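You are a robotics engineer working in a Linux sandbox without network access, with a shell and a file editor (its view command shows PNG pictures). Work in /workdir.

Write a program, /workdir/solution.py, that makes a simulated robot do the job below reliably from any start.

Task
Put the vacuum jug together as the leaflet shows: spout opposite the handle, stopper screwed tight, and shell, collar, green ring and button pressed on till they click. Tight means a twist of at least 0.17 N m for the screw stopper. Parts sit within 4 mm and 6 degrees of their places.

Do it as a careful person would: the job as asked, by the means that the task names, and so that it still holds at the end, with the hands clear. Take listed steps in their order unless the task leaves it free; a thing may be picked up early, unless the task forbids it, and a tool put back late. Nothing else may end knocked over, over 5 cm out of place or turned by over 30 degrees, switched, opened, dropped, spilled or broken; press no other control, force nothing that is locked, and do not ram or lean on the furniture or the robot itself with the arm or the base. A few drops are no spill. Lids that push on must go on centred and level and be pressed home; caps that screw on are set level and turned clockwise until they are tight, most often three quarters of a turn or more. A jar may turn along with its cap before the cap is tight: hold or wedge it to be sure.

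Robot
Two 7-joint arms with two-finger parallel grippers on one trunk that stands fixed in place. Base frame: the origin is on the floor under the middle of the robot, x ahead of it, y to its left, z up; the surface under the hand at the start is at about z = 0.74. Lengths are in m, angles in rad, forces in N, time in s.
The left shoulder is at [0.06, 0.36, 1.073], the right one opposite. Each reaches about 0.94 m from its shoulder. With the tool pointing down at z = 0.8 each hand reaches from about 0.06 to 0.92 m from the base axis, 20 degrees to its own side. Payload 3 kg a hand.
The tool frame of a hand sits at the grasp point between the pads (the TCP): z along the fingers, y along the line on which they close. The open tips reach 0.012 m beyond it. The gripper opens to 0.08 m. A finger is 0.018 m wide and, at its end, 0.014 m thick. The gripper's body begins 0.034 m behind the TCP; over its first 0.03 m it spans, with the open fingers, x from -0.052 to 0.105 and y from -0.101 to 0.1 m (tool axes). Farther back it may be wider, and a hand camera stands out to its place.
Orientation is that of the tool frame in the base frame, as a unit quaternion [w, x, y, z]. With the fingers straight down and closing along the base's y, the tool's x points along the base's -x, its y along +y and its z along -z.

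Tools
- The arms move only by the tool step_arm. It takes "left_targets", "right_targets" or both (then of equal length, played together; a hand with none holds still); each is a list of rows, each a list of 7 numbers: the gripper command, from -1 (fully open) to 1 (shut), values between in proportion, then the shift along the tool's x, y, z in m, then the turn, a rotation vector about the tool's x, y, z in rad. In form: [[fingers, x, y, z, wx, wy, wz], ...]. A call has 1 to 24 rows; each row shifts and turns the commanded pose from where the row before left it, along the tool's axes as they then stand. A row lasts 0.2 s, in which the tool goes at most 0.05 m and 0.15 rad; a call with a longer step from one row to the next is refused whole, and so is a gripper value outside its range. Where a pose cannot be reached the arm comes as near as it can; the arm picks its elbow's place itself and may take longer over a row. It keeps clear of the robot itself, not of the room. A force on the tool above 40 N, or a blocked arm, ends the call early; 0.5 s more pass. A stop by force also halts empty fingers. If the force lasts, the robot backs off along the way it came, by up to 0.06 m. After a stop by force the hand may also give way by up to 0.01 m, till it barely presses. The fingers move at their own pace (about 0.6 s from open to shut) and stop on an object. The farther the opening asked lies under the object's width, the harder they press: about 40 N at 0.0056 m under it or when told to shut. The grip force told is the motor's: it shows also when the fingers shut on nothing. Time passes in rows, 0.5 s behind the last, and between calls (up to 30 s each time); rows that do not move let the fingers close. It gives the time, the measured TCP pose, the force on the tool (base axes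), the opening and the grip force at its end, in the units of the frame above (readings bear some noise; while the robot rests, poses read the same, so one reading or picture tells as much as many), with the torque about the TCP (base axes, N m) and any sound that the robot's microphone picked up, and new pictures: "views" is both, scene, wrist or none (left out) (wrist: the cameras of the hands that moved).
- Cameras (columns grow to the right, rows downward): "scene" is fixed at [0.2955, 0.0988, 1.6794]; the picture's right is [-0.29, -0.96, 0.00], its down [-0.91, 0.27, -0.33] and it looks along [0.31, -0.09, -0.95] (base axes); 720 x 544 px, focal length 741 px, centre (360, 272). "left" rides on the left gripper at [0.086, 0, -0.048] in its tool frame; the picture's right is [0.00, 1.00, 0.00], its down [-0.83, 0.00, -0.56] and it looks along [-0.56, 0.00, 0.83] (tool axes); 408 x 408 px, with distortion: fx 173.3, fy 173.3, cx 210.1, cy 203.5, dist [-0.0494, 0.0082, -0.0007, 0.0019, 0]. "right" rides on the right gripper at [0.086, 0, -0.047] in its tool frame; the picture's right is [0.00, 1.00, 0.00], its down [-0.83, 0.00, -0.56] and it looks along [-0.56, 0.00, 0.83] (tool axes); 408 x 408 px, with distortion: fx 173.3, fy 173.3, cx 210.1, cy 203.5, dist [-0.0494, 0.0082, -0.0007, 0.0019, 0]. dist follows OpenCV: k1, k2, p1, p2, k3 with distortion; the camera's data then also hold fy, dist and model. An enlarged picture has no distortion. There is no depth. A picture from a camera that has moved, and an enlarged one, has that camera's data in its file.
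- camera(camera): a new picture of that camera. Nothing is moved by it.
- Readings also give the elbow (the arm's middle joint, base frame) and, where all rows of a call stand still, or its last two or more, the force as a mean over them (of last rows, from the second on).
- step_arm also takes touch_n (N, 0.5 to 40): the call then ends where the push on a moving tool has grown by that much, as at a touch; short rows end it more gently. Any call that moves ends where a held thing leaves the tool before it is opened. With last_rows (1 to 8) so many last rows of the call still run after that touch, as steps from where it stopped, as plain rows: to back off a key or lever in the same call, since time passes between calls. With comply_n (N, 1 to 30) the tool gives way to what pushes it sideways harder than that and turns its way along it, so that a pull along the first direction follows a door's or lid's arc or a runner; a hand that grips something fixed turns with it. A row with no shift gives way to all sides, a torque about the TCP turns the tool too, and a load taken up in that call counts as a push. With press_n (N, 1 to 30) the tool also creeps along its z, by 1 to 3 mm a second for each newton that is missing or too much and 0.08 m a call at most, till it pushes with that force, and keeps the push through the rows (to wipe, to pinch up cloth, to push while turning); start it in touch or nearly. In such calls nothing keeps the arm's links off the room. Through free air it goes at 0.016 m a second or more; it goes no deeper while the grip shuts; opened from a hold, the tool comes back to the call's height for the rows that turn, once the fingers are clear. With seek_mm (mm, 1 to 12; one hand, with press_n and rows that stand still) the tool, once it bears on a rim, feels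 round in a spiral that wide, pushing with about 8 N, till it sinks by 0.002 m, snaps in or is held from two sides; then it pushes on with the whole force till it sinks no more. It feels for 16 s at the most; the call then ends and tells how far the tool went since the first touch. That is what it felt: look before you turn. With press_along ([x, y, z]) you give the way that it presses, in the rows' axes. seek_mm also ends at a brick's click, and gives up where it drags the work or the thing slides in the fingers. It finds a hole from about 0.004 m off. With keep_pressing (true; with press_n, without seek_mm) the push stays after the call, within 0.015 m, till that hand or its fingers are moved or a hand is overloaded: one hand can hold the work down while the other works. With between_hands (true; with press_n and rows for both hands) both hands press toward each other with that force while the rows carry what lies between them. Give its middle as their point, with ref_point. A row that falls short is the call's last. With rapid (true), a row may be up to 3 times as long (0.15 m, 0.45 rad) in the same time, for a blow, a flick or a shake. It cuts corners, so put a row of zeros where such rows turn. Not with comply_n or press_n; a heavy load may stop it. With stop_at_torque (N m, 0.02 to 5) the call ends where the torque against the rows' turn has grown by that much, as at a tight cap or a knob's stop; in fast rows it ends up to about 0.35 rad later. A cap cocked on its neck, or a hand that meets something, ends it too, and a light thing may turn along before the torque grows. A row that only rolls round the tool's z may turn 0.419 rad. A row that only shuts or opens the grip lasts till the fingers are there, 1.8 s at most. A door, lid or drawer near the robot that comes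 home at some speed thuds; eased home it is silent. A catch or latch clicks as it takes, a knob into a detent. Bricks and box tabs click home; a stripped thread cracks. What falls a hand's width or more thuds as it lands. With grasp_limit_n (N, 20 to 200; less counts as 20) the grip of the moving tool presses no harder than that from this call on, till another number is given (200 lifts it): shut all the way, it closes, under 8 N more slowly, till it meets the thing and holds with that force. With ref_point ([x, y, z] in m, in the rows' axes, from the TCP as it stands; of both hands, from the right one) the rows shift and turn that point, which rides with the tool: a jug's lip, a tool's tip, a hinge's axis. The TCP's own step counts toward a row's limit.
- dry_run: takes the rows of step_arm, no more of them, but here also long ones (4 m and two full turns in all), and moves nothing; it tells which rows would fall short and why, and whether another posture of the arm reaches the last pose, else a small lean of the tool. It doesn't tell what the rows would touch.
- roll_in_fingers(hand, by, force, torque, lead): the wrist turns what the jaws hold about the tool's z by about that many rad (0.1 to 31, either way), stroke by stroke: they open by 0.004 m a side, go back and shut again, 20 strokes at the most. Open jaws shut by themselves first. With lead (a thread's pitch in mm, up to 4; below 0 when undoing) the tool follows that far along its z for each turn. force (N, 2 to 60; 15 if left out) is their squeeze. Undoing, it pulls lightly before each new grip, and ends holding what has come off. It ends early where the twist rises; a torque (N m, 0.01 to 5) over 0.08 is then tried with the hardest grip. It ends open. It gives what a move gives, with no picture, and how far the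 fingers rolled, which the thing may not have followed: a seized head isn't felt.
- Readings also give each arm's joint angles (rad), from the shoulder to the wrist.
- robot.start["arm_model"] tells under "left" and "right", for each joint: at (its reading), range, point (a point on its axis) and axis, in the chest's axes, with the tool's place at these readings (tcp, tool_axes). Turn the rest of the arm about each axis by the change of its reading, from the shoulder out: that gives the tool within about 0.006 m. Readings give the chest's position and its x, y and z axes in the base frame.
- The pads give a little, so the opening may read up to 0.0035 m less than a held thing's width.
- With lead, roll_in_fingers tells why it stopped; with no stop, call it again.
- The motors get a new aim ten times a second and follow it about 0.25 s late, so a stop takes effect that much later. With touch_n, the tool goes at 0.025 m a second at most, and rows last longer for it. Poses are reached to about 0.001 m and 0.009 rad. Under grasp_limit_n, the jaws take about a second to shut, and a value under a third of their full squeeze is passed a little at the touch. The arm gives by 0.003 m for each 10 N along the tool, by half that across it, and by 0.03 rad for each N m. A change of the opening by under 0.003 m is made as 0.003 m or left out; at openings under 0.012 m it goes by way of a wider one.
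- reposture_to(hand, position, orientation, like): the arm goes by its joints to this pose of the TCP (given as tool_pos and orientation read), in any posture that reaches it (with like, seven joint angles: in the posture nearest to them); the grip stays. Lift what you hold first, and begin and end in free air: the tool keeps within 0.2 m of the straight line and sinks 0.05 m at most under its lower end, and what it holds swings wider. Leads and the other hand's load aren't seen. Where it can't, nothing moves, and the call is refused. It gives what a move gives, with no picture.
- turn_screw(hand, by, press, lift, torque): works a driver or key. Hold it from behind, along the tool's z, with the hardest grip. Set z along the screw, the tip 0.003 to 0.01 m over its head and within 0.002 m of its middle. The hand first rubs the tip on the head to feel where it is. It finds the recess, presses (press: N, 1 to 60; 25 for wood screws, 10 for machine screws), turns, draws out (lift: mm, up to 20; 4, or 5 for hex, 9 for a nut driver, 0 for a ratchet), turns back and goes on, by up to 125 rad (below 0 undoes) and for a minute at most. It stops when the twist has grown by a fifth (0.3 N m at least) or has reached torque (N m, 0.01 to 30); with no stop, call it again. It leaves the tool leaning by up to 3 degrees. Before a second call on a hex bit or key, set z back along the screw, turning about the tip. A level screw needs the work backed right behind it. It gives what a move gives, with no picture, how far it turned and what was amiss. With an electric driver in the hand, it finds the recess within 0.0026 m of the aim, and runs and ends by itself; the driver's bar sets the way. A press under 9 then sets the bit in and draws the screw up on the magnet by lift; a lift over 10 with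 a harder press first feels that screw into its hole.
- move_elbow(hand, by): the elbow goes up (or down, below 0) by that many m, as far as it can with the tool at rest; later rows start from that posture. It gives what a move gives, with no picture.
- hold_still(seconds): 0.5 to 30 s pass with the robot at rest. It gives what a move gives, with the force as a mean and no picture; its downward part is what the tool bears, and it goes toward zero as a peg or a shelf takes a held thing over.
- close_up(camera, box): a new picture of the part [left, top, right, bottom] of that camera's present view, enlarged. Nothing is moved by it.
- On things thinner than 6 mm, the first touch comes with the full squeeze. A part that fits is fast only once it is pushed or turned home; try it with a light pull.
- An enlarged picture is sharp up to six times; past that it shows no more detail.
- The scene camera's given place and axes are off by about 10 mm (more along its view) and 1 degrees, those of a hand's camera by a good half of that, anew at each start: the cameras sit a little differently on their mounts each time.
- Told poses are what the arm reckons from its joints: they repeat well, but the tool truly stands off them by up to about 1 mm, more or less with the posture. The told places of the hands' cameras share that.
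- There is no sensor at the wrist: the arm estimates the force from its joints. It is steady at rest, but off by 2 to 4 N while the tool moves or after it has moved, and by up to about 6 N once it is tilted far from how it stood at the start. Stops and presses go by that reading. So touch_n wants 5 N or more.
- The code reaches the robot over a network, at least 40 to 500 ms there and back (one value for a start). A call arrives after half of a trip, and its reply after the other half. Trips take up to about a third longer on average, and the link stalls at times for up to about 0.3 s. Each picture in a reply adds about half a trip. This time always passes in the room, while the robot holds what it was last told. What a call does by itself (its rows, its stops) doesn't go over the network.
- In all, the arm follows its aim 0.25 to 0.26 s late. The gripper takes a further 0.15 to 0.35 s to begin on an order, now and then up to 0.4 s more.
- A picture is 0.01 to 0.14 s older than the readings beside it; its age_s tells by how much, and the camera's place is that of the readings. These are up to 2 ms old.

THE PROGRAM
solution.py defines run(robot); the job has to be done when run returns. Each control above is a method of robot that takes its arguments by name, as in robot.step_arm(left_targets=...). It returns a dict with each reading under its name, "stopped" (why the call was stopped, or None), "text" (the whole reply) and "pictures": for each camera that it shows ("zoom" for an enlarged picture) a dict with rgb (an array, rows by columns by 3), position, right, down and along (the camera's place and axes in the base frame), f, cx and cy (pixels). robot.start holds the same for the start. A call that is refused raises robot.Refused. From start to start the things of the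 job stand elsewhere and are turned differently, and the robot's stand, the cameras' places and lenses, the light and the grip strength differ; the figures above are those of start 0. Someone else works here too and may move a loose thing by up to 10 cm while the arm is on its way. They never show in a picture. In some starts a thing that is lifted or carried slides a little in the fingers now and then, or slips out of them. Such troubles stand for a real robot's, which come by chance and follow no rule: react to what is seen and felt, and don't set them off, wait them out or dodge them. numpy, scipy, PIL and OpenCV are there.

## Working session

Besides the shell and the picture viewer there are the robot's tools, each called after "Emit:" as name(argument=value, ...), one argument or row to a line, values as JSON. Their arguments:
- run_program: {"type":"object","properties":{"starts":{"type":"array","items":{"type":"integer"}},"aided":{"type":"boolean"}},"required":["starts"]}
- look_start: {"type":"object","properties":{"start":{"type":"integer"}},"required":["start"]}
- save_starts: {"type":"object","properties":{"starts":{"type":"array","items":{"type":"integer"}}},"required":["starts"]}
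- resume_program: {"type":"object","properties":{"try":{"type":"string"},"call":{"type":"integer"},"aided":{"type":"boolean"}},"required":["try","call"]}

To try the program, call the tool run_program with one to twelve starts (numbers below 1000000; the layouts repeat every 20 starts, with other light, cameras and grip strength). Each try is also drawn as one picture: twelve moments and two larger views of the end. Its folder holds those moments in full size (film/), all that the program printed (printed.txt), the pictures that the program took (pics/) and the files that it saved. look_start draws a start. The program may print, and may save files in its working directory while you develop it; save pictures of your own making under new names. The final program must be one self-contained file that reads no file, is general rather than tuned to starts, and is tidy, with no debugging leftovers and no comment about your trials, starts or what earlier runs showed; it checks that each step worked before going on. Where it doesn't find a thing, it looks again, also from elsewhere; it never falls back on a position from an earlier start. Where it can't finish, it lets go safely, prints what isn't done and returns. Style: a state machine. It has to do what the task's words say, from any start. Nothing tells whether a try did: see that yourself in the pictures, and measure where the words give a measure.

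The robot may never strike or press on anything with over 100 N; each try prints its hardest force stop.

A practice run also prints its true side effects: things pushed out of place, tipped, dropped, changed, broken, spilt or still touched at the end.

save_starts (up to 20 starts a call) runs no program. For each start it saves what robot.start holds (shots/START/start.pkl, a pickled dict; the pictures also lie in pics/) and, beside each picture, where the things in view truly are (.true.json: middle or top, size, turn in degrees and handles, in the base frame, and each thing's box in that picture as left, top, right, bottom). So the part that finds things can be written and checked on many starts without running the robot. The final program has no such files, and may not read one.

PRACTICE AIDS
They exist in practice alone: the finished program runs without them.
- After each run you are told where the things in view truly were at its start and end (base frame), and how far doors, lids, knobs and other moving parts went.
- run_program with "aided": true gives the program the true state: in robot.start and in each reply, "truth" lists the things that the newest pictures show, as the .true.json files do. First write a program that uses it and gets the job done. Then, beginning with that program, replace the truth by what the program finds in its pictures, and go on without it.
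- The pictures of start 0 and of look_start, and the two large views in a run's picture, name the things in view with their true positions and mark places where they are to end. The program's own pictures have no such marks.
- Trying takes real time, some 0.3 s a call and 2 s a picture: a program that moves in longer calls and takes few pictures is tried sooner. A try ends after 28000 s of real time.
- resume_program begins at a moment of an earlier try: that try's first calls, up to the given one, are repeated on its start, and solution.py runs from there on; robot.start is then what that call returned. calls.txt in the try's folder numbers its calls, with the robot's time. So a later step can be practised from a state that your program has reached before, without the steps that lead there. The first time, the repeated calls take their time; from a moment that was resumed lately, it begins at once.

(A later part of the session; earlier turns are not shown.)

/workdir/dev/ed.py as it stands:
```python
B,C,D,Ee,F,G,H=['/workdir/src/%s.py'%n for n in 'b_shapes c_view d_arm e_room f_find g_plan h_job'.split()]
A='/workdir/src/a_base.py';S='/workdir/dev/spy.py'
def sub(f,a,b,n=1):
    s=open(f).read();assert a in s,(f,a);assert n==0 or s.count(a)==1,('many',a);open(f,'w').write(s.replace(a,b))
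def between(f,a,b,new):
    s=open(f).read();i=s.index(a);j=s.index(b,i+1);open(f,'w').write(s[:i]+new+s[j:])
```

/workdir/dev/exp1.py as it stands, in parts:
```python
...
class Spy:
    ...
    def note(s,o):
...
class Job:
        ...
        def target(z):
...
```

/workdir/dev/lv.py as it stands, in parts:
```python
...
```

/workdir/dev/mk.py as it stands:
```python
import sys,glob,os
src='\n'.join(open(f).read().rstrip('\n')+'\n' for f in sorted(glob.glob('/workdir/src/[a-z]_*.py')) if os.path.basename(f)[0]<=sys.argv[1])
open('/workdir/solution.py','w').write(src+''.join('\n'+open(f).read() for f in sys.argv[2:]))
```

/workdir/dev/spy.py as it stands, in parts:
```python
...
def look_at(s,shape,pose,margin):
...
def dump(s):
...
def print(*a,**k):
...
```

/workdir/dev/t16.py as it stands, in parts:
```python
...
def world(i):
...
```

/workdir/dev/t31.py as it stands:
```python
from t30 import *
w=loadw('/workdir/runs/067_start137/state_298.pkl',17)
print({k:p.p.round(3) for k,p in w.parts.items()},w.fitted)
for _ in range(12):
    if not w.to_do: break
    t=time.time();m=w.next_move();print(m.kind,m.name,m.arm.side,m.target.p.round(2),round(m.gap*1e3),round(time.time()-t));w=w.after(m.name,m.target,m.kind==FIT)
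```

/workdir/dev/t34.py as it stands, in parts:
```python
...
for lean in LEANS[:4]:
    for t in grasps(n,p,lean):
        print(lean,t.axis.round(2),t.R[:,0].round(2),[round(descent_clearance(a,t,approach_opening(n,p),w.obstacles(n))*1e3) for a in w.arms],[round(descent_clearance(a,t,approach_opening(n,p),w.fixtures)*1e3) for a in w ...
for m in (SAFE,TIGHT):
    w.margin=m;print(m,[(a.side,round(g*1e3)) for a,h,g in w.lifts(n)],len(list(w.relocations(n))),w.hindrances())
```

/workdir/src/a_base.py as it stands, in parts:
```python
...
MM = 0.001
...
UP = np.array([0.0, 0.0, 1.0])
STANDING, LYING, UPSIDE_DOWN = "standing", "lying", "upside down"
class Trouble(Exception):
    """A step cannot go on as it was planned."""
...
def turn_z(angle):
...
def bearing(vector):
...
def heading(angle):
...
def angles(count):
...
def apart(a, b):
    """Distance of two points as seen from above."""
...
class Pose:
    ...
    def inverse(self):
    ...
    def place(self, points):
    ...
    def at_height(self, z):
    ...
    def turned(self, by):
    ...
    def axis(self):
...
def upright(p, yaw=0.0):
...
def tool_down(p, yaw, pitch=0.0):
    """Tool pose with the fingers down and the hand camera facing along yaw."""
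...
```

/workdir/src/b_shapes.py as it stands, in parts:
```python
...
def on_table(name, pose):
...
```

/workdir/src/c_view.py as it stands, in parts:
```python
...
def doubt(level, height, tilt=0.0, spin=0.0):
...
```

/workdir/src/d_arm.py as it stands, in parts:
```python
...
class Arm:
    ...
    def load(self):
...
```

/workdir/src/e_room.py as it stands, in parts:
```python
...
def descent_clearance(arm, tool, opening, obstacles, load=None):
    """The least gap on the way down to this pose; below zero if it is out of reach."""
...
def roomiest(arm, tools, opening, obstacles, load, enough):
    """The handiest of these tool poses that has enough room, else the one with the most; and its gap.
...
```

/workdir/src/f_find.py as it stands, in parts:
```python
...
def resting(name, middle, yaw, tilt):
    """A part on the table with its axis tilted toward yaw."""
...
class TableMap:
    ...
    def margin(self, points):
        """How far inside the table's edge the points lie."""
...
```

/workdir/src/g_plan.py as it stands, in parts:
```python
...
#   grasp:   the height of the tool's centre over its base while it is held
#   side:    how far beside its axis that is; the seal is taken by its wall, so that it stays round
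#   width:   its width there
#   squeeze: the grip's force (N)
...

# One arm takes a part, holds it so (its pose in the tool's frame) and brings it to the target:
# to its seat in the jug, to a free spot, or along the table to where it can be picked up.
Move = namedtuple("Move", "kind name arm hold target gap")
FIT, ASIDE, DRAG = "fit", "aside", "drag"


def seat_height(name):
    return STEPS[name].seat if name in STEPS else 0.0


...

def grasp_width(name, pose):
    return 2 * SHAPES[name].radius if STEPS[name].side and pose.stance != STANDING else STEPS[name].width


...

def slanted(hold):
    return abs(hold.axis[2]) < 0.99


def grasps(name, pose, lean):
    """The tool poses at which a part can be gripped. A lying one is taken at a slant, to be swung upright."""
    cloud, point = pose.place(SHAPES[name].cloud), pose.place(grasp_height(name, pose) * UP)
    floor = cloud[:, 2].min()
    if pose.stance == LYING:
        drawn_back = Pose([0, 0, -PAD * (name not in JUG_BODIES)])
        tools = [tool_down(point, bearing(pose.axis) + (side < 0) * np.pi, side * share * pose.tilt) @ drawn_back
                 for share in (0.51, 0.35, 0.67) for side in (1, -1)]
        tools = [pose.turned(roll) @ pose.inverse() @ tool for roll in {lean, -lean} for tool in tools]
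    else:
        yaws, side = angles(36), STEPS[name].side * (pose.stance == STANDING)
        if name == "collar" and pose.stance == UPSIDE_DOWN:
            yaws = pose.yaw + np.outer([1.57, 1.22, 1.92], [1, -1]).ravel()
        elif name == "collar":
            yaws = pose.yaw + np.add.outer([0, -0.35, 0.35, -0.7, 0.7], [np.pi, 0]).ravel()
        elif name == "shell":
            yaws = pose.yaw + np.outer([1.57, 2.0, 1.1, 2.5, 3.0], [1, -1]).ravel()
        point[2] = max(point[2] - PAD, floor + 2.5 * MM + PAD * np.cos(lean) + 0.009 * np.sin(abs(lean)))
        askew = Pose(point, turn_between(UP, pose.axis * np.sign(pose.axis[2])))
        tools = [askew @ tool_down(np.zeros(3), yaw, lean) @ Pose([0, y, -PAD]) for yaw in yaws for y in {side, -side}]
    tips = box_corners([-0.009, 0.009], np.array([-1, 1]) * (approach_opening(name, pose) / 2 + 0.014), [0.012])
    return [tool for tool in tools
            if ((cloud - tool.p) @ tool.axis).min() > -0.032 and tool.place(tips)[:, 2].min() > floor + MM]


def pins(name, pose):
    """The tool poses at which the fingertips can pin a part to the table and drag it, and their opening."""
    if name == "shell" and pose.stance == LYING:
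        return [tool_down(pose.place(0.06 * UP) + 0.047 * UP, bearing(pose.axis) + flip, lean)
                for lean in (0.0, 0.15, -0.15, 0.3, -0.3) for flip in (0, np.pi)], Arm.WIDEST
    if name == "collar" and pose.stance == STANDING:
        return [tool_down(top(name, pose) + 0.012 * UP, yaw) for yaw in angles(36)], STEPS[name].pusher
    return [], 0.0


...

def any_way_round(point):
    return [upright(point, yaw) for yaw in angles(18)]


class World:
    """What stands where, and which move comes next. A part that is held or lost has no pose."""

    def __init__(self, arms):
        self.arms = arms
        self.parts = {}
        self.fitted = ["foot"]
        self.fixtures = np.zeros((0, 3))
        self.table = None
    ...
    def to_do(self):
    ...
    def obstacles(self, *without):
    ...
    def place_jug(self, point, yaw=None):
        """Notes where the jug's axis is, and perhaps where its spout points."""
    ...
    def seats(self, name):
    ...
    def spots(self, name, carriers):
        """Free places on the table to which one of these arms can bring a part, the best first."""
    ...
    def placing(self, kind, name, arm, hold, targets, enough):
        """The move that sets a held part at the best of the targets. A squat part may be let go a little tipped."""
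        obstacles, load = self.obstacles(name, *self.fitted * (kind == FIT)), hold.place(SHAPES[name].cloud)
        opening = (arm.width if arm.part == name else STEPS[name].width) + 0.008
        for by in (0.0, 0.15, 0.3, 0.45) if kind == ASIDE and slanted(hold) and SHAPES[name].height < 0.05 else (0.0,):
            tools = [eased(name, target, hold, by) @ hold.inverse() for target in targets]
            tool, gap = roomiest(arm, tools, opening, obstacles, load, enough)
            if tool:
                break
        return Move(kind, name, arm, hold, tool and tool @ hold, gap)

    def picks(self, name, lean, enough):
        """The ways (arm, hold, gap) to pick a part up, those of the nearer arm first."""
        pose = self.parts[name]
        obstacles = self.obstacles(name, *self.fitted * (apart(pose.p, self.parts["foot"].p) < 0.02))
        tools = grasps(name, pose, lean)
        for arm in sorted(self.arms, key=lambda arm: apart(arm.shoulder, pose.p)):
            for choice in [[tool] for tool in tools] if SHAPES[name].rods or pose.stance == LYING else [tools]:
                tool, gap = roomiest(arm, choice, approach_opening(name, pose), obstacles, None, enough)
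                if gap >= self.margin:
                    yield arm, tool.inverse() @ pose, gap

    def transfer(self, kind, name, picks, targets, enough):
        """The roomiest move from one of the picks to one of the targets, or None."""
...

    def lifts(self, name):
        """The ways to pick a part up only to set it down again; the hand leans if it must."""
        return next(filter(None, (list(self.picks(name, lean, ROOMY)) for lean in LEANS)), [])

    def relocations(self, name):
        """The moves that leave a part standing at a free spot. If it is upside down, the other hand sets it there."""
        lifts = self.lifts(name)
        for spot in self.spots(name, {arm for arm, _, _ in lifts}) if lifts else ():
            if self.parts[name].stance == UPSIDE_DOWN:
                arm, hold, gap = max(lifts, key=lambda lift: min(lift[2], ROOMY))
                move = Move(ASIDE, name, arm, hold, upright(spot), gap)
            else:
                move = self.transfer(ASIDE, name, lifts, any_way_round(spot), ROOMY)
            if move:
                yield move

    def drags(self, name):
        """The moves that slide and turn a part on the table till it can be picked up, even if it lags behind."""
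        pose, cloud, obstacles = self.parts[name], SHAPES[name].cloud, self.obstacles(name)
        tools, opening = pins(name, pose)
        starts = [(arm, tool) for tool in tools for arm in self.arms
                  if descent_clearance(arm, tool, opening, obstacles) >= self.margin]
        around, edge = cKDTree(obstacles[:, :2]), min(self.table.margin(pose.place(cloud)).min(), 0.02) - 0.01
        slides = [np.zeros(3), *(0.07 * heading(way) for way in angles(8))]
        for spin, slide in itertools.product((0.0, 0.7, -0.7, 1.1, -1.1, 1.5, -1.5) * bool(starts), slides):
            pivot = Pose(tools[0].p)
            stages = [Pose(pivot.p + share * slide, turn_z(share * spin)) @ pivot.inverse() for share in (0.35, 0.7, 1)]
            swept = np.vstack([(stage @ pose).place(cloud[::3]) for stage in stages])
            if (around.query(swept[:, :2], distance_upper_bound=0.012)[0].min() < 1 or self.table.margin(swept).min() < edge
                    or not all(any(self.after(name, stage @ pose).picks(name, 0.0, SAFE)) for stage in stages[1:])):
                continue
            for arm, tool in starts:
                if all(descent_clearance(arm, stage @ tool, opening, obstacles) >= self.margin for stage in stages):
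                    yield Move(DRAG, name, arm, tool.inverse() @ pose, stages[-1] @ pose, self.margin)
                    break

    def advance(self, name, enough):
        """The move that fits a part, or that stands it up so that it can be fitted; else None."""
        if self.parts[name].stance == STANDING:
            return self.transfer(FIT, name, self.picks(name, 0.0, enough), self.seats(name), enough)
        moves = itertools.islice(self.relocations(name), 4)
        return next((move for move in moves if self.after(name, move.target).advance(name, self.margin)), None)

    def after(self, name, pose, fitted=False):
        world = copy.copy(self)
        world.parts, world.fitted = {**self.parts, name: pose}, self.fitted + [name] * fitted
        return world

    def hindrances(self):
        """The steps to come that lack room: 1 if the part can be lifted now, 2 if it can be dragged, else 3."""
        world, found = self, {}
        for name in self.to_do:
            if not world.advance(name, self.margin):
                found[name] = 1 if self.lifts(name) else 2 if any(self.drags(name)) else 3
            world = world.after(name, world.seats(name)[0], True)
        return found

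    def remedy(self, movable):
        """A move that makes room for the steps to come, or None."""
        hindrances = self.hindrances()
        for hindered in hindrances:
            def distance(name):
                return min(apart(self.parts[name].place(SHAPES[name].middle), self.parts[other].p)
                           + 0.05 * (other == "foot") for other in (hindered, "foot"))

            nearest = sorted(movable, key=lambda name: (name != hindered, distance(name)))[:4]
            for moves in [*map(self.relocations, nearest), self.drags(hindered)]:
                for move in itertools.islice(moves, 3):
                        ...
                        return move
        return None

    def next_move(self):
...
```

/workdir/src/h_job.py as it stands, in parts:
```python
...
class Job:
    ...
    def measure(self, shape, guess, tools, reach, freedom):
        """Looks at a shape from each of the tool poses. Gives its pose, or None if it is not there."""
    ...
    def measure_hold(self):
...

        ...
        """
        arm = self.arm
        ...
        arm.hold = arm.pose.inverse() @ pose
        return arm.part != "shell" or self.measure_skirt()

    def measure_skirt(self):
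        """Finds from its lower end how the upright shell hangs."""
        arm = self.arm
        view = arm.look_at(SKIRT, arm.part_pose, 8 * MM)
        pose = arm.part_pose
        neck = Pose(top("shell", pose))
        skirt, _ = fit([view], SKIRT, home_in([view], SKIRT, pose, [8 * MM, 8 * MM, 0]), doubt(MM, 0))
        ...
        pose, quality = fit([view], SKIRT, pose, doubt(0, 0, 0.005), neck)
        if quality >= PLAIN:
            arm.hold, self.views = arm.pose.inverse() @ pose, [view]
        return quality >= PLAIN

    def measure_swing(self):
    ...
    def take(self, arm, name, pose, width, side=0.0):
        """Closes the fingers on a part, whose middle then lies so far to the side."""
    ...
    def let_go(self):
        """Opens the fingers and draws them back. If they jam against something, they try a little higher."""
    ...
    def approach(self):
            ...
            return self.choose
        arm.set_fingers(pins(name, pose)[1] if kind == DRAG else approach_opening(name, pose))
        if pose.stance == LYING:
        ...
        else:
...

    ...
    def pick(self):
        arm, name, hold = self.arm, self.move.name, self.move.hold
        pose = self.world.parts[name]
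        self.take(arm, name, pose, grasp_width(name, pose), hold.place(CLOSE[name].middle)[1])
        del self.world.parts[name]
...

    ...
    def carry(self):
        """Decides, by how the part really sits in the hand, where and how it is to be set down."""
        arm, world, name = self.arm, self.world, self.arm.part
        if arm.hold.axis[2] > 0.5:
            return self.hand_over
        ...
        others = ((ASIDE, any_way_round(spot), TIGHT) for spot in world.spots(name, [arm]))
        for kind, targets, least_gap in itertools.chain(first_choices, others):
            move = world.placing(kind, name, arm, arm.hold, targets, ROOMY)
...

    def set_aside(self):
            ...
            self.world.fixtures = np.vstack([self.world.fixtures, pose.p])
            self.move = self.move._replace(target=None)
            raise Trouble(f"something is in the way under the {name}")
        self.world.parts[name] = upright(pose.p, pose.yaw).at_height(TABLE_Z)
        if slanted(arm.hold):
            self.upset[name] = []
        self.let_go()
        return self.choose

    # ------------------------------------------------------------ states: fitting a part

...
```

Emit:
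resume_program(
  try="068_start142",
  call=88,
)

```text
start 142: the program ran to its end; ended at 182 s after 3 calls; force stops 0; side effects: vj seal is still touched; picture: runs/073_start142/film.png
truly, at the start (base frame, m): jug foot middle [0.514, 0.07, 0.757], turned -94.0 degrees; liner cushion middle [0.59, 0.192, 0.748], turned -89.0 degrees; mirrored flask liner middle [0.639, 0.284, 0.822], turned 173.0 degrees; neck seal middle [0.649, 0.009, 0.747], turned 31.0 degrees; tea leaf basket middle [0.63, -0.142, 0.781], turned -138.0 degrees; steel jug shell middle [0.335, 0.266, 0.781], turned -28.0 degrees; spout collar middle [0.516, -0.076, 0.763], turned 125.0 degrees; screw stopper middle [0.378, 0.038, 0.762], turned -166.0 degrees; marker ring middle [0.426, -0.2, 0.745], turned 109.0 degrees; pouring button middle [0.603, -0.064, 0.751], turned -112.0 degrees; oval serving board middle [0.618, -0.46, 0.832], turned -90.0 degrees; oval serving board middle [0.676, -0.46, 0.832], turned -90.0 degrees; oval serving board middle [0.734, -0.46, 0.832], turned -90.0 degrees; board holder middle [0.704, -0.46, 0.777], turned -90.0 degrees; oval serving board middle [0.792, -0.46, 0.832], turned -90.0 degrees; jug leaflet middle [0.826, -0.054, 0.873], turned -96.0 degrees
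truly, at the end (base frame, m): jug foot middle [0.514, 0.07, 0.757], turned -94.0 degrees; liner cushion middle [0.59, 0.192, 0.748], turned -89.0 degrees; mirrored flask liner middle [0.639, 0.284, 0.822], turned 173.0 degrees; neck seal middle [0.8, 0.273, 0.783], turned -30.0 degrees; tea leaf basket middle [0.63, -0.142, 0.781], turned -138.0 degrees; steel jug shell middle [0.335, 0.266, 0.781], turned -28.0 degrees; spout collar middle [0.516, -0.076, 0.763], turned 125.0 degrees; screw stopper middle [0.378, 0.038, 0.762], turned -166.0 degrees; marker ring middle [0.426, -0.2, 0.745], turned 109.0 degrees; pouring button middle [0.603, -0.064, 0.751], turned -112.0 degrees; jug leaflet middle [0.826, -0.054, 0.873], turned -96.0 degrees; oval serving board middle [0.618, -0.46, 0.832], turned -90.0 degrees
[0.8223, 0.2732, 0.7586] [-0.9, -0.1, 0.9]
[0.8243, 0.2733, 0.7584] [-3.3, 1.6, 15.1]
[0.8217, 0.2725, 0.794] [0.1, -0.3, -0.5]
```

```bash
cd /workdir && python3 dev/lv.py 068_start141 79 81 82 85 88 89 90 92
```

```text
(no output)
```

View /workdir/v/a.png

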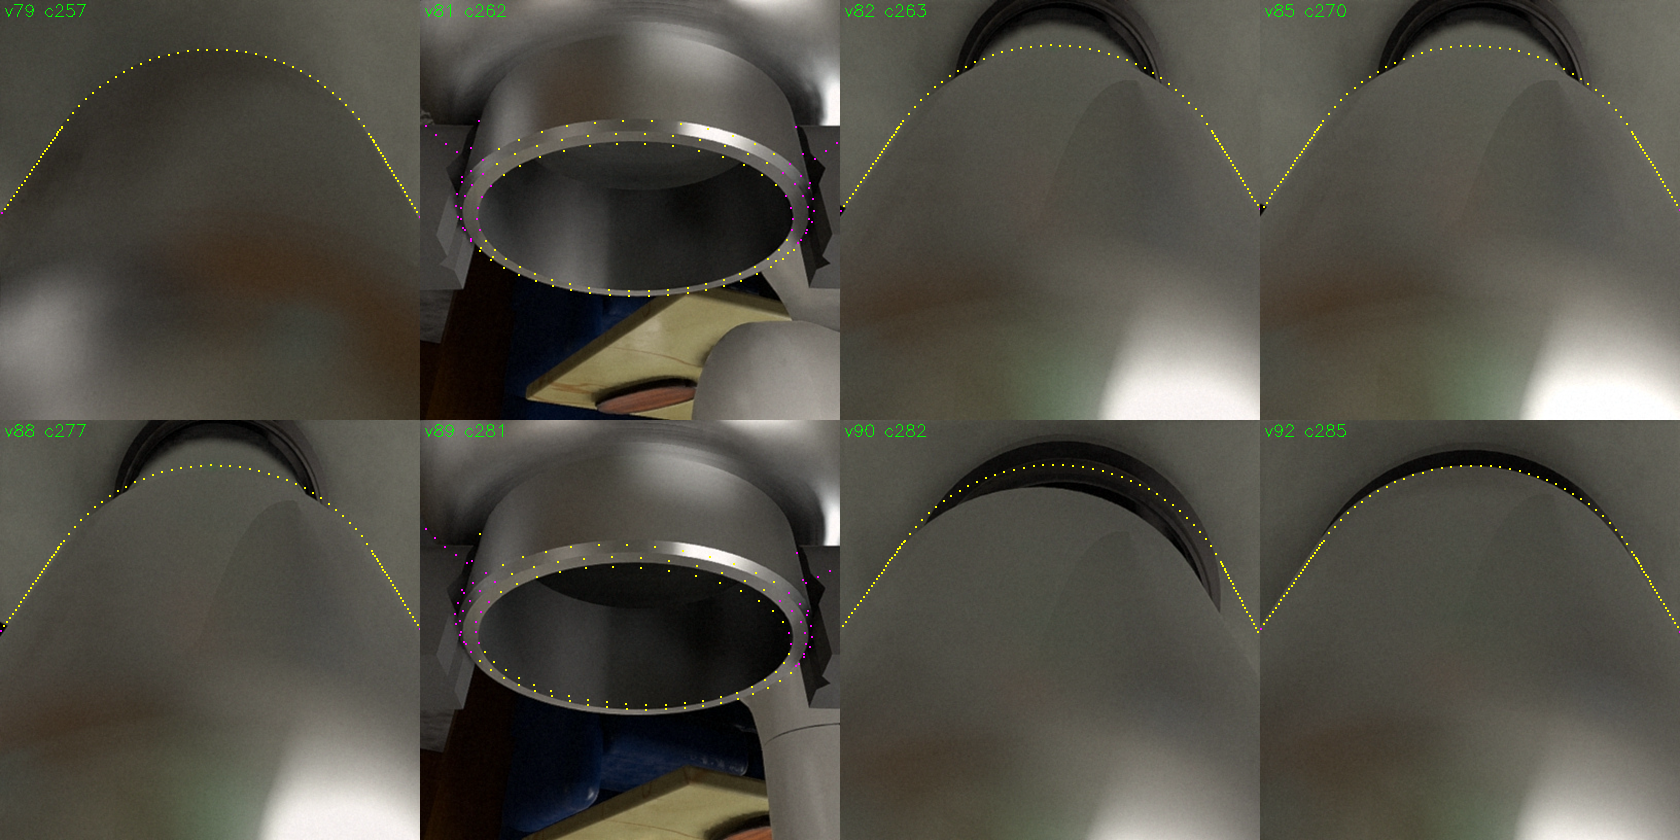

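```bash
cd /workdir && python3 - <<'E'
import glob,re,numpy as np
rows=[]
for f in sorted(glob.glob('runs/0[4-6][0-9]_start*/log.txt')):
    st=''
    for l in open(f):
        if re.match(r'[a-z_]+ c\d+',l): st=l.split()[0]
        m=re.match(r'\s+hold \[(.*?)\] \[(.*?)\] w(5[01]\.\d) q ([\d.]+) ([\d.]+) ([\d.]+) v',l)
        if m and 50.9<float(m[3])<52.5:
            t=np.array(m[2].split(),float);rows.append((float(m[6]),float(m[4]),np.hypot(*t[:2]),st,f.split('/')[1]))
rows.sort()
print(len(rows))
for r in rows[:40]: print('%.2f neck %.2f tilt %.1f'%r[:3],*r[3:])
print('big tilts');
for r in sorted(rows,key=lambda r:-r[2])[:20]: print('%.2f neck %.2f tilt %.1f'%r[:3],*r[3:])
E
```

```text
233
0.29 neck 0.80 tilt 0.0 sleeve 068_start141
0.32 neck 0.80 tilt 0.0 sleeve 068_start141
0.35 neck 0.80 tilt 47.8 sleeve 068_start141
0.50 neck 0.82 tilt 0.6 sleeve 050_start110
0.65 neck 0.87 tilt 2.5 approach 068_start143
0.66 neck 0.90 tilt 0.7 sleeve 051_start113
0.66 neck 0.92 tilt 0.5 sleeve 046_start95
0.68 neck 0.83 tilt 2.2 approach 051_start117
0.69 neck 0.95 tilt 1.0 sleeve 045_start92
0.73 neck 0.94 tilt 0.6 approach 051_start116
0.73 neck 0.95 tilt 0.7 sleeve 045_start96
0.73 neck 0.95 tilt 0.7 sleeve 051_start112
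0.74 neck 0.92 tilt 0.4 sleeve 068_start147
0.74 neck 0.92 tilt 0.7 sleeve 046_start94
0.74 neck 0.94 tilt 0.2 insert 046_start84
0.75 neck 0.87 tilt 3.4 sleeve 048_start86
0.75 neck 0.89 tilt 0.2 insert 051_start113
0.75 neck 0.91 tilt 0.1 insert 068_start144
0.76 neck 0.86 tilt 2.7 approach 051_start115
0.76 neck 0.90 tilt 0.1 insert 068_start144
0.76 neck 0.94 tilt 0.8 sleeve 051_start114
0.77 neck 0.89 tilt 0.5 insert 051_start113
0.77 neck 0.92 tilt 0.2 sleeve 046_start95
0.78 neck 0.89 tilt 0.4 insert 068_start144
0.78 neck 0.90 tilt 0.6 insert 051_start113
0.78 neck 0.91 tilt 0.7 sleeve 068_start144
0.78 neck 0.92 tilt 1.2 approach 045_start96
0.79 neck 0.69 tilt 5.4 approach 048_start98
0.79 neck 0.77 tilt 6.2 approach 046_start99
0.79 neck 0.82 tilt 0.3 sleeve 051_start115
0.79 neck 0.93 tilt 0.1 insert 046_start87
0.79 neck 0.93 tilt 0.1 insert 046_start80
0.79 neck 0.93 tilt 0.2 insert 046_start87
0.79 neck 0.94 tilt 0.1 insert 046_start87
0.79 neck 0.94 tilt 0.1 insert 046_start84
0.79 neck 0.95 tilt 0.5 sleeve 050_start101
0.79 neck 0.96 tilt 0.4 sleeve 051_start118
0.80 neck 0.87 tilt 6.2 sleeve 051_start114
0.80 neck 0.89 tilt 0.4 approach 048_start86
0.80 neck 0.93 tilt 0.0 insert 046_start80
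big tilts
0.35 neck 0.80 tilt 47.8 sleeve 068_start141
0.87 neck 0.27 tilt 41.1 sleeve 068_start141
0.85 neck 0.62 tilt 11.4 sleeve 050_start128
0.93 neck 0.76 tilt 9.5 sleeve 050_start109
0.92 neck 0.76 tilt 9.1 approach 067_start126
0.97 neck 0.63 tilt 9.0 approach 050_start102
0.94 neck 0.58 tilt 8.3 sleeve 067_start139
0.91 neck 0.72 tilt 8.2 sleeve 067_start126
0.82 neck 0.87 tilt 7.3 sleeve 046_start91
0.91 neck 0.86 tilt 7.3 sleeve 051_start116
0.96 neck 0.56 tilt 7.2 insert 068_start141
0.93 neck 0.80 tilt 7.1 sleeve 046_start87
0.92 neck 0.91 tilt 6.5 sleeve 050_start101
0.89 neck 0.79 tilt 6.3 sleeve 046_start88
0.92 neck 0.85 tilt 6.3 sleeve 050_start106
0.80 neck 0.87 tilt 6.2 sleeve 051_start114
0.79 neck 0.77 tilt 6.2 approach 046_start99
0.97 neck 0.82 tilt 5.9 approach 046_start87
0.94 neck 0.84 tilt 5.8 sleeve 048_start108
0.79 neck 0.69 tilt 5.4 approach 048_start98
```

```bash
cd /workdir && cp -r src /tmp/src_068 && cd dev && cat > e71.py <<'E'
from ed import *
# skirt
sub(H,'''        return arm.part != "shell" or self.measure_skirt()
''','''        return arm.part != "shell" or self.measure_skirt() or quality >= CLEAR
''')
sub(H,'''        """Finds from its lower end how the upright shell hangs."""
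        arm = self.arm
        view = arm.look_at(SKIRT, arm.part_pose, 8 * MM)
        pose = arm.part_pose
''','''        """Finds from its lower end how the upright shell hangs, if the steel stands out from what lies behind."""
        arm = self.arm
        view = arm.look_at(SKIRT, arm.part_pose, 8 * MM)
        pose, self.views = arm.part_pose, [view]
''')
sub(H,'''        if quality >= PLAIN:
            arm.hold, self.views = arm.pose.inverse() @ pose, [view]
        return quality >= PLAIN
''','''        if quality >= CLEAR:
            arm.hold = arm.pose.inverse() @ pose
        return quality >= CLEAR
''')
# kinds of grasp
sub(G,'''#   side:    how far beside its axis that is; the seal is taken by its wall, so that it stays round
''','''#   side:    how far beside its axis that is; the seal is fitted by its wall, so that it stays round
''')
between(G,'# One arm takes a part','def seat_height','''# One arm takes a part, holds it so (its pose in the tool's frame) and brings it to the target:
# to its seat in the jug, upright or still lying to a free spot, or along the table to where it can be picked up.
Move = namedtuple("Move", "kind name arm hold target gap")
FIT, ASIDE, SHIFT, DRAG = "fit", "aside", "shift", "drag"


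''')
between(G,'def grasp_width','def slanted','''def grasp_width(kind, name):
    """The seal is held across its middle when it is only moved, since its bore may cling to a finger."""
    return 2 * SHAPES[name].radius if STEPS[name].side and kind != FIT else STEPS[name].width


def approach_opening(kind, name, pose):
    by_wall = STEPS[name].side and kind == FIT
    return grasp_width(kind, name) + (0.018 if pose.stance == LYING else 0.009 if by_wall else 0.012)


''')
sub(G,'''def grasps(name, pose, lean):
    """The tool poses at which a part can be gripped. A lying one is taken at a slant, to be swung upright."""''','''def grasps(kind, name, pose, lean):
    """The tool poses at which a part can be gripped. One that is to be swung upright is taken at a slant."""''')
sub(G,'for share in (0.51, 0.35, 0.67) for side in (1, -1)]','for share in ((0.0, 0.2, -0.2) if kind == SHIFT else (0.51, 0.35, 0.67)) for side in (1, -1)]')
sub(G,'STEPS[name].side * (pose.stance == STANDING)','STEPS[name].side * (kind == FIT)')
sub(G,'(approach_opening(name, pose) / 2 + 0.014)','(approach_opening(kind, name, pose) / 2 + 0.014)')
between(G,'''    if name == "shell" and pose.stance == LYING:''','''    if name == "collar" and pose.stance == STANDING:''','''    if name in JUG_BODIES and pose.stance == LYING:
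        radius = SHAPES[name].radius
        return [tool_down(pose.place(0.06 * UP) + (0.66 * radius + 0.012) * UP, bearing(pose.axis) + flip, lean)
                for lean in (0.0, 0.15, -0.15, 0.3, -0.3) for flip in (0, np.pi)], 1.52 * radius
''')
between(G,'def any_way_round','class World','''def any_way_round(point, like=None):
    """Poses at a point in all directions: upright, or as tilted and as high as a given pose."""
    pose = Pose(point, like.R).at_height(like.p[2]) if like else Pose(point)
    return [Pose(pose.p, turn_z(yaw) @ pose.R) for yaw in angles(18)]


''')
sub(G,'(arm.width if arm.part == name else STEPS[name].width) + 0.008','(arm.width if arm.part == name else grasp_width(kind, name)) + 0.008')
sub(G,'def picks(self, name, lean, enough):','def picks(self, kind, name, lean, enough):')
sub(G,'tools = grasps(name, pose, lean)','tools = grasps(kind, name, pose, lean)')
sub(G,'roomiest(arm, choice, approach_opening(name, pose),','roomiest(arm, choice, approach_opening(kind, name, pose),')
sub(G,'def lifts(self, name):','def lifts(self, kind, name):')
sub(G,'(list(self.picks(name, lean, ROOMY)) for lean in LEANS)','(list(self.picks(kind, name, lean, ROOMY)) for lean in LEANS)')
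sub(G,'lifts = self.lifts(name)\n','lifts = self.lifts(ASIDE, name)\n')
sub(G,'''    def drags(self, name):''','''    def shifts(self, name):
        """The moves that lay a lying part where there is room to swing it upright."""
        pose = self.parts[name]
        lifts = self.lifts(SHIFT, name) if pose.stance == LYING else []
        for spot in self.spots(name, {arm for arm, _, _ in lifts}) if lifts else ():
            targets = [target for target in any_way_round(spot, pose)
                       if any(gap >= ROOMY for _, _, gap in self.after(name, target).picks(ASIDE, name, 0.0, ROOMY))]
            move = self.transfer(SHIFT, name, lifts, targets, ROOMY)
            if move:
                yield move

    def drags(self, name):''')
sub(G,'.picks(name, 0.0, SAFE)) for stage','.picks(ASIDE, name, 0.0, SAFE)) for stage')
sub(G,'self.picks(name, 0.0, enough), self.seats','self.picks(FIT, name, 0.0, enough), self.seats')
sub(G,'''1 if the part can be lifted now, 2 if it can be dragged, else 3."""''','''1 if the part can be set aside now, 2 if it can be moved at all, else 3."""''')
sub(G,'found[name] = 1 if self.lifts(name) else 2 if any(self.drags(name)) else 3','found[name] = 1 if self.lifts(ASIDE, name) else 2 if any(self.shifts(name)) or any(self.drags(name)) else 3')
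sub(G,'[*map(self.relocations, nearest), self.drags(hindered)]','[*map(self.relocations, nearest), self.shifts(hindered), self.drags(hindered)]')
sub(H,'else approach_opening(name, pose))','else approach_opening(kind, name, pose))')
sub(H,'''        arm, name, hold = self.arm, self.move.name, self.move.hold
        pose = self.world.parts[name]
        self.take(arm, name, pose, grasp_width(name, pose),''','''        kind, name, arm, hold = self.move[:4]
        pose = self.world.parts[name]
        self.take(arm, name, pose, grasp_width(kind, name),''')
between(H,'''        arm, world, name = self.arm, self.world, self.arm.part
        if arm.hold.axis[2] > 0.5:''','''        for kind, targets, least_gap in''','''        arm, world, name, target = self.arm, self.world, self.arm.part, self.move.target
        if arm.hold.axis[2] > 0.5:
            return self.hand_over
        aside, like = (SHIFT, target) if self.move.kind == SHIFT else (ASIDE, None)
        if self.move.kind == FIT:
            first_choices = [(FIT, world.seats(name), 0.0)]
        else:
            first_choices = [(aside, [target], SAFE), (aside, any_way_round(target.p, like), TIGHT)] if target else []
        others = ((aside, any_way_round(spot, like), TIGHT) for spot in world.spots(name, [arm]))
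''')
between(H,'''            self.move = self.move._replace(target=None)
            raise Trouble(f"something is in the way under''','''    # ------------------------------------------------------------ states: fitting''','''            raise Trouble(f"something is in the way under the {name}")
        pose = self.world.parts[name] = on_table(name, pose if self.move.kind == SHIFT else upright(pose.p, pose.yaw))
        self.let_go()
        if slanted(arm.hold) or not self.measure(CLOSE[name], pose, [arm.pose], [0.005, 0.005, 0], doubt(MM, 0)):
            self.upset[name] = []
        return self.choose

''')
sub(H,'''        others = ((aside''','''        others = ((aside''')
E
python3 e71.py && cd .. && python3 dev/mk.py h && cd dev && sed -i 's/grasps(n,p,lean)/grasps(SHIFT,n,p,lean)/; s/approach_opening(n,p)/approach_opening(SHIFT,n,p)/g; s/w.lifts(n)/w.lifts(SHIFT,n)/' t34.py && sed -i "s#^w=loadw.*#w=loadw(sys.argv[1],0)#" t31.py && python3 t31.py ../runs/068_start140/state_363.pkl; python3 t31.py ../runs/068_start140/state_116.pkl;  (python3 t16.py 0 > /tmp/a0.txt & python3 t16.py 1 > /tmp/a1.txt; wait; cat /tmp/a0.txt /tmp/a1.txt)
```

```text
{'foot': array([0.627, 0.016, 0.74 ]), 'ring': array([ 0.474, -0.194,  0.74 ]), 'stopper': array([0.374, 0.085, 0.74 ]), 'basket': array([ 0.638, -0.119,  0.754]), 'button': array([ 0.383, -0.068,  0.74 ]), 'cushion': array([0.627, 0.016, 0.745]), 'liner': array([0.627, 0.016, 0.761]), 'shell': array([0.627, 0.016, 0.756]), 'seal': array([0.627, 0.016, 0.919]), 'collar': array([0.627, 0.016, 0.91 ])} ['foot', 'cushion', 'liner', 'shell', 'seal', 'collar']
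shift basket right [ 0.62 -0.19  0.75] 12 4
aside basket right [ 0.62 -0.19  0.74] 19 0
fit basket right [0.63 0.02 0.88] 30 0
fit stopper left [0.63 0.02 0.94] 30 0
fit ring right [0.63 0.02 0.97] 30 0
fit button right [0.63 0.02 0.97] 30 0
{'foot': array([0.625, 0.015, 0.74 ]), 'seal': array([0.464, 0.046, 0.74 ]), 'ring': array([ 0.474, -0.194,  0.74 ]), 'button': array([ 0.617, -0.077,  0.74 ]), 'cushion': array([ 0.532, -0.085,  0.74 ]), 'shell': array([0.633, 0.198, 0.793]), 'liner': array([0.712, 0.22 , 0.74 ]), 'collar': array([ 0.571, -0.17 ,  0.74 ]), 'stopper': array([0.374, 0.085, 0.74 ]), 'basket': array([ 0.638, -0.119,  0.754])} ['foot']
aside button left [ 0.38 -0.07  0.74] 16 1
aside collar right [ 0.5  -0.35  0.74] 25 1
shift basket right [ 0.62 -0.21  0.75] 12 5
fit cushion right [0.62 0.02 0.74] 16 0
fit liner left [0.62 0.02 0.76] 30 0
aside shell left [0.52 0.21 0.74] 24 0
fit shell left [0.62 0.02 0.76] 30 0
fit seal left [0.62 0.02 0.92] 17 0
fit collar right [0.62 0.02 0.91] 18 0
aside basket right [ 0.62 -0.19  0.74] 19 0
fit basket right [0.62 0.02 0.88] 30 0
fit stopper left [0.62 0.02 0.94] 30 0
0 BASK[ 0.4  -0.07]R22 BUTT[ 0.5  -0.33]R11 cushR10 lineL30 SHEL[ 0.44 -0.49]/R24 shelR30 sealL14 collR30 baskR30 stopL30 ringR30 buttR30 4s max 1
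2 SEAL[ 0.38 -0.09]R12 BUTT[ 0.54 -0.21]L7 cushL8 lineL30 SHEL[0.4  0.21]/L23 shelL30 sealR16 collR16 baskR30 stopL22 ringR30 buttR19 4s max 1
4 COLL[0.32 0.07]/R14 SEAL[ 0.68 -0.19]R9 cushR19 lineL30 SHEL[0.48 0.21]/L30 shelL30 sealR18 collL30 baskR30 stopR28 ringR18 buttR30 4s max 2
6 cushR22 lineL30 SHEL[0.46 0.17]/L23 shelL30 sealL19 collR30 baskR21 stopR30 ringR15 buttR23 1s max 0
8 SHEL[0.45 0.33]/@L7 cushR16 lineL30 SHEL[0.38 0.21]/L30 shelL30 sealR14 collR30 baskR30 stopL18 ringR21 buttR30 6s max 5
10 COLL[ 0.74 -0.15]R24 cushR17 lineL30 RING[0.62 0.09]/R17 SHEL[0.38 0.09]/L10 shelL30 sealL17 collR13 baskL29 stopR30 ringL27 buttR12 14s max 5
12 CUSH[ 0.58 -0.15]/L8 SEAL[ 0.6  -0.03]R15 COLL[ 0.42 -0.31]/R11 cushR20 lineL28 shelL19 sealL16 collR17 baskR30 stopL20 ringR30 buttL30 6s max 2
14 SHEL[ 0.56 -0.27]/L10 BUTT[0.38 0.17]L21 cushR19 lineL30 shelR30 sealR17 collL29 baskR30 stopR30 ringR30 buttL30 3s max 1
16 COLL[ 0.63 -0.16]@R7 cushL30 lineL30 SHEL[0.38 0.21]/L30 shelL30 sealL18 collR15 baskR30 stopR18 ringR26 buttR30 6s max 5
18 BASK[ 0.28 -0.11]R30 BUTT[ 0.26 -0.21]/L19 cushR17 lineL30 SHEL[0.56 0.13]/L30 shelL30 sealR15 collR30 baskR30 stopL27 ringL28 buttL30 4s max 2
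1 COLL[ 0.52 -0.19]R17 RING[ 0.4  -0.39]R16 cushL21 lineL30 SHEL[0.38 0.17]/L30 shelL30 sealR18 collR17 baskR19 stopL30 ringR30 buttR13 4s max 2
3 SHEL[0.38 0.29]/@R7 cushL20 lineL30 SHEL[0.32 0.29]/L30 shelR30 sealR30 collR26 baskR19 stopL24 ringR30 buttR20 6s max 4
5 cushR15 lineL30 SHEL[ 0.58 -0.17]/L17 shelR30 sealL19 collR26 baskR30 stopR20 ringR30 buttL18 2s max 0
7 cushL18 lineL29 SHEL[0.72 0.05]/L30 shelL17 sealR30 collR14 baskR27 stopR30 ringR27 buttL30 1s max 0
9 cushR16 lineL29 SHEL[ 0.62 -0.11]/L17 shelR21 sealR24 collR30 baskR7 stopR20 ringL17 buttR30 2s max 0
11 BASK[ 0.4  -0.41]R30 cushL18 lineL30 SHEL[ 0.34 -0.57]/R30 shelR30 sealR26 collR30 baskR30 stopR30 ringR20 buttR16 3s max 2
13 RING[ 0.48 -0.43]R17 cushR17 lineL30 BUTT[0.68 0.07]R17 SHEL[0.44 0.21]/L29 shelL25 sealL30 collL30 baskR30 stopR12 ringR30 buttL30 12s max 4
15 CUSH[ 0.66 -0.09]/R8 SHEL[ 0.42 -0.31]/L9 cushR11 lineL30 shelR30 sealR30 collL25 baskR12 stopL17 ringR30 buttL30 4s max 1
17 cushL19 lineL30 SHEL[0.46 0.23]/L21 shelL30 sealL22 collL30 baskL30 stopL30 ringL12 buttL30 3s max 0
19 cushR7 lineL30 SHEL[0.5  0.13]/L30 shelL30 sealR23 collR17 baskR16 stopR30 ringR10 buttR22 2s max 0
```

```bash
cd /workdir/dev && cat > t35.py <<'E'
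from t16 import *
rng=np.random.default_rng(int(sys.argv[1]))
def run_plan(W,out,hook=None):
    while W.to_do and len(out)<26:
        m=W.next_move()
        if hook:
            W2=hook(W,m,len(out))
            if W2: W=W2;out.append('<drop>');continue
        out.append('%s%s%s%d'%(m.name[:4] if (m.kind==FIT) else m.name[:4].upper(),{SHIFT:'~',DRAG:'@'}.get(m.kind,''),m.arm.side[0].upper(),m.gap*1e3)+'!'*(W.margin<SAFE))
        W=W.after(m.name,m.target,(m.kind==FIT));last[0]=W
    if W.to_do: raise Trouble('endless')
if __name__=='__main__':
  for trial in range(int(sys.argv[2])):
    i=int(rng.integers(20));W=world(i);out=[];k=int(rng.integers(0,11));t0=time.time();note=[];last=[W]
    def hook(W,m,n):
        if n!=k or note or m.kind==DRAG: return None
        nm=m.name;tilt=rng.choice(list(TIPPED[nm])+[0.0]*(nm not in('basket','liner')))
        for _ in range(300):
            s=rng.random()**2;c=(1-s)*W.parts[nm].p+s*m.target.p+heading(rng.uniform(0,7))*rng.uniform(0,.08)
            p=resting(nm,c,rng.uniform(0,7),tilt)
            if nm=='shell' and tilt: p=p.turned(HANDLE_ROLL*rng.choice([-1,1]))
            cl=p.place(SHAPES[nm].cloud)
            if cKDTree(W.obstacles(nm)[:,:2]).query(cl[:,:2])[0].min()>0.004 and W.table.margin(cl).min()>0.0 and all(apart(c,q.place(SHAPES[o].middle))>SHAPES[o].radius for o,q in W.parts.items() if o!=nm):
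                note.append('%s tilt %.1f at %s'%(nm,tilt,c[:2]));last[0]=W.after(nm,p);return last[0]
        note.append('none')
    try: run_plan(W,out,hook)
    except Trouble as e:
        W=last[0];out.append('FAIL '+str(e));pickle.dump((i,{k:(p.p,p.R) for k,p in W.parts.items()},W.fitted),open('/tmp/fail_%s_%d.pkl'%(sys.argv[1],trial),'wb'))
    print(trial,'L',i,*note,' '.join(out),'%.0fs'%(time.time()-t0),flush=True)
E
(timeout 570 python3 t35.py 3 200 > /tmp/m1.txt & timeout 570 python3 t35.py 4 200 > /tmp/m2.txt; wait); wc -l /tmp/m?.txt; grep FAIL /tmp/m?.txt | cut -c1-250; cat /tmp/m?.txt | awk '{print $4,$6}' | sort | uniq -c
```

```text
   81 /tmp/m1.txt
   65 /tmp/m2.txt
  146 total
/tmp/m1.txt:3 L 10 basket tilt 1.5 at [ 0.443 -0.021] COLLR24 cushR17 lineL30 RINGR17 SHELL10 shelL30 sealL17 collR13 <drop> FAIL there is no room to get at the basket 20s
/tmp/m1.txt:7 L 16 collar tilt 3.1 at [ 0.637 -0.173] COLL@R7 cushL30 lineL30 SHELL30 shelL30 sealL18 <drop> FAIL there is no room to get at the collar 11s
/tmp/m1.txt:22 L 12 basket tilt 1.5 at [ 0.489 -0.03 ] CUSHL8 SEALR15 COLLR11 cushR20 lineL28 shelL19 sealL16 collR17 <drop> FAIL there is no room to get at the basket 12s
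/tmp/m1.txt:33 L 4 basket tilt 1.5 at [ 0.508 -0.051] COLLR14 SEALR9 cushR19 lineL30 SHELL30 shelL30 sealR18 collL30 <drop> FAIL there is no room to get at the basket 10s
/tmp/m1.txt:51 L 9 ring tilt 1.6 at [0.438 0.127] cushR16 lineL29 SHELL17 shelR21 sealR24 collR30 baskR7 stopR20 <drop> FAIL there is no room to get at the ring 4s
/tmp/m1.txt:76 L 0 button tilt 1.0 at [ 0.692 -0.074] BASKR22 <drop> cushR10 lineL30 SHELL24 shelR24 sealL14 collR30 baskR30 stopL30 ringR30 FAIL there is no room to get at the button 16s
/tmp/m2.txt:6 L 13 ring tilt 3.1 at [ 0.63  -0.268] <drop> cushR17 lineL30 BUTTR17 SHELL29 shelL30 sealL30 collL30 baskR30 stopR10 FAIL there is no room to get at the ring 102s
/tmp/m2.txt:8 L 5 seal tilt 1.6 at [0.41  0.129] cushR15 lineL30 SHELL17 shelR30 <drop> FAIL there is no room to get at the seal 7s
/tmp/m2.txt:24 L 2 collar tilt 1.6 at [ 0.521 -0.047] SEALR12 BUTTL7 cushL8 lineL30 SHELL23 shelL30 sealR16 <drop> FAIL there is no room to get at the collar 14s
/tmp/m2.txt:41 L 0 shell tilt 1.6 at [0.645 0.17 ] BASKR22 BUTTR11 cushR10 lineL30 <drop> FAIL there is no room to get at the shell 11s
/tmp/m2.txt:57 L 13 stopper tilt 1.6 at [ 0.478 -0.171] RINGR17 cushR17 lineL30 BUTTR17 SHELL29 shelL25 sealL30 collL30 baskR30 <drop> FAIL there is no room to get at the stopper 15s
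      2 COLL@R7 lineL30
     14 basket 1.5
      5 button 0.0
      1 button 1.0
      3 button 1.6
      3 collar 0.0
      5 collar 1.6
      6 collar 3.1
      1 cushR15 SHELL17
      2 cushR22 SHELL23
      8 cushion 0.0
      4 cushion 1.6
     17 liner 1.6
      8 ring 0.0
      6 ring 1.6
      7 ring 3.1
      5 seal 0.0
      4 seal 1.6
      5 seal 3.1
     14 shell 0.0
     11 shell 1.6
      4 stopper 0.0
      3 stopper 1.2
      2 stopper 1.6
      6 stopper 3.1
```

```bash
cd /workdir/dev && cat > e72.py <<'E'
from ed import *
between(G,'# One arm takes a part','def seat_height','''# One arm takes a part, holds it so (its pose in the tool's frame) and brings it to the target:
#   FIT:   to its seat in the jug
#   ASIDE: upright to a free spot
#   SHIFT: still lying to a spot where it can be swung upright
#   DRAG:  along the table to where it can be picked up
#   HAUL:  with the whole jug under it, away from a part that lies too close
Move = namedtuple("Move", "kind name arm hold target gap")
FIT, ASIDE, SHIFT, DRAG, HAUL = "fit", "aside", "shift", "drag", "haul"


''')
sub(G,'*self.fitted * (kind == FIT)), hold','*self.fitted * (kind in (FIT, HAUL))), hold')
between(G,'''    def drags(self, name):''','''    def advance(''','''    def slides_freely(self, points, stages, obstacles):
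        """Whether these points pass the obstacles and stay on the table while they go through the stages."""
        swept = np.vstack([stage.place(points) for stage in stages])
        around = cKDTree(obstacles[:, :2])
        nearest = min(around.query(points[:, :2])[0].min(), 0.012)
        edge = min(self.table.margin(points).min(), 0.02) - 0.01
        return around.query(swept[:, :2], distance_upper_bound=nearest)[0].min() > 1 and self.table.margin(swept).min() > edge

    def drags(self, name):
        """The moves that slide and turn a part on the table till it can be picked up, even if it lags behind."""
        pose, obstacles = self.parts[name], self.obstacles(name)
        tools, opening = pins(name, pose)
        starts = [(arm, tool) for tool in tools for arm in self.arms
                  if descent_clearance(arm, tool, opening, obstacles) >= self.margin]
        slides = [np.zeros(3), *(0.07 * heading(way) for way in angles(8))]
        for spin, slide in itertools.product((0.0, 0.7, -0.7, 1.1, -1.1, 1.5, -1.5) * bool(starts), slides):
            pivot = Pose(tools[0].p)
            stages = [Pose(pivot.p + share * slide, turn_z(share * spin)) @ pivot.inverse() for share in (0.35, 0.7, 1)]
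            if (not self.slides_freely(pose.place(SHAPES[name].cloud[::3]), stages, obstacles)
                    or not all(any(self.after(name, stage @ pose).picks(ASIDE, name, 0.0, SAFE)) for stage in stages[1:])):
                continue
            for arm, tool in starts:
                if all(descent_clearance(arm, stage @ tool, opening, obstacles) >= self.margin for stage in stages):
                    yield Move(DRAG, name, arm, tool.inverse() @ pose, stages[-1] @ pose, self.margin)
                    break

    def hauls(self, hindered):
        """The moves that take the jug away from a part, once the shell holds it together."""
        for name in [name for name in ("shell", "collar", "stopper") if name in self.fitted][-1:]:
            pose, lifts = self.parts[name], list(self.picks(HAUL, name, 0.0, ROOMY))
            jug = np.vstack([self.parts[part].place(SHAPES[part].cloud[::3]) for part in ("foot", "shell")])
            for swing in (0.0, 0.5, -0.5, 1.0, -1.0, 1.4, -1.4):
                slide = 0.1 * heading(bearing(pose.p - self.parts[hindered].p) + swing)
                if self.slides_freely(jug, [Pose(share * slide) for share in (0.25, 0.5, 0.75, 1)], self.obstacles(*self.fitted)):
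                    move = self.transfer(HAUL, name, lifts, [Pose(slide) @ pose], ROOMY)
                    if move:
                        yield move

''')
sub(G,'''        world.parts, world.fitted = {**self.parts, name: pose}, self.fitted + [name] * fitted
        return world''','''        world.parts, world.fitted = {**self.parts, name: pose}, self.fitted + [name] * fitted
        if name in self.fitted:
            world.place_jug(pose.p)
        return world''')
sub(G,'self.shifts(hindered), self.drags(hindered)]','self.shifts(hindered), self.drags(hindered), self.hauls(hindered)]')
E
python3 e72.py && cat > t36.py <<'E'
from t35 import *
import t35
for f in sys.argv[2:]:
    i,P,fitted=pickle.load(open(f,'rb'))
    W=world(i);W.parts={k:Pose(*p) for k,p in P.items()};W.fitted=fitted;out=[];t35.last=[W];t0=time.time()
    n=W.to_do[0]
    try: run_plan(W,out)
    except Trouble as e: out.append('FAIL '+str(e))
    print(f,i,n,W.parts[n].p.round(2),'%.1f'%W.parts[n].tilt,'jug',W.parts['foot'].p.round(2),*out,'%.0fs'%(time.time()-t0),flush=True)
E
sed -i "s/{SHIFT:'~',DRAG:'@'}/{SHIFT:'~',DRAG:'@',HAUL:'^'}/" t35.py; (python3 t36.py 0 /tmp/fail_3_*.pkl > /tmp/a0.txt & python3 t36.py 0 /tmp/fail_[24]_*.pkl > /tmp/a1.txt; wait; cat /tmp/a0.txt /tmp/a1.txt)
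```

```text
/tmp/fail_3_22.pkl 12 basket [0.51 0.01 0.75] 1.5 jug [0.44 0.05 0.74] COLL^L30 BASKL29 baskR30 stopL7 ringR30 buttL30 4s
/tmp/fail_3_3.pkl 10 basket [ 0.4  -0.03  0.75] 1.5 jug [ 0.55 -0.09  0.74] COLL^R30 BASKR16 baskR30 stopR30 ringL30 buttR22 4s
/tmp/fail_3_33.pkl 4 basket [ 0.53 -0.09  0.75] 1.5 jug [ 0.58 -0.01  0.74] COLL^R30 BASKR17 baskR30 stopR28 ringR18 buttR30 4s
/tmp/fail_3_51.pkl 9 ring [0.43 0.12 0.76] 1.6 jug [0.52 0.15 0.74] STOP^L30 RING~L24 RINGL20 ringL30 buttL30 3s
/tmp/fail_3_7.pkl 16 collar [ 0.64 -0.17  0.79] 3.1 jug [0.56 0.07 0.74] FAIL there is no room to get at the collar 7s
/tmp/fail_3_76.pkl 0 button [ 0.69 -0.08  0.75] 1.0 jug [0.63 0.02 0.74] FAIL there is no room to get at the button 1s
/tmp/fail_2_87.pkl 6 ring [ 0.72 -0.13  0.74] 0.0 jug [ 0.63 -0.03  0.74] STOP^R30 ringR19 buttR23 2s
/tmp/fail_4_24.pkl 2 collar [ 0.5  -0.06  0.77] 1.6 jug [0.51 0.07 0.74] SHEL^L30 COLLR12 collR29 baskR30 stopL30 ringR30 buttR19 6s
/tmp/fail_4_41.pkl 0 shell [0.64 0.25 0.79] 1.6 jug [0.63 0.02 0.74] FAIL there is no room to get at the shell 10s
/tmp/fail_4_57.pkl 13 stopper [ 0.48 -0.19  0.77] 1.6 jug [ 0.54 -0.1   0.74] COLL^R30 STOPR8 stopR10 ringR30 buttL8 4s
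/tmp/fail_4_6.pkl 13 ring [ 0.63 -0.27  0.75] 3.1 jug [ 0.54 -0.1   0.74] FAIL there is no room to get at the ring 11s
/tmp/fail_4_8.pkl 5 seal [0.4  0.13 0.76] 1.6 jug [0.49 0.09 0.74] SHEL^L18 SEAL~L30 SEALL30 sealL30 collR9 baskR30 stopR20 ringR30 buttL30 9s
```

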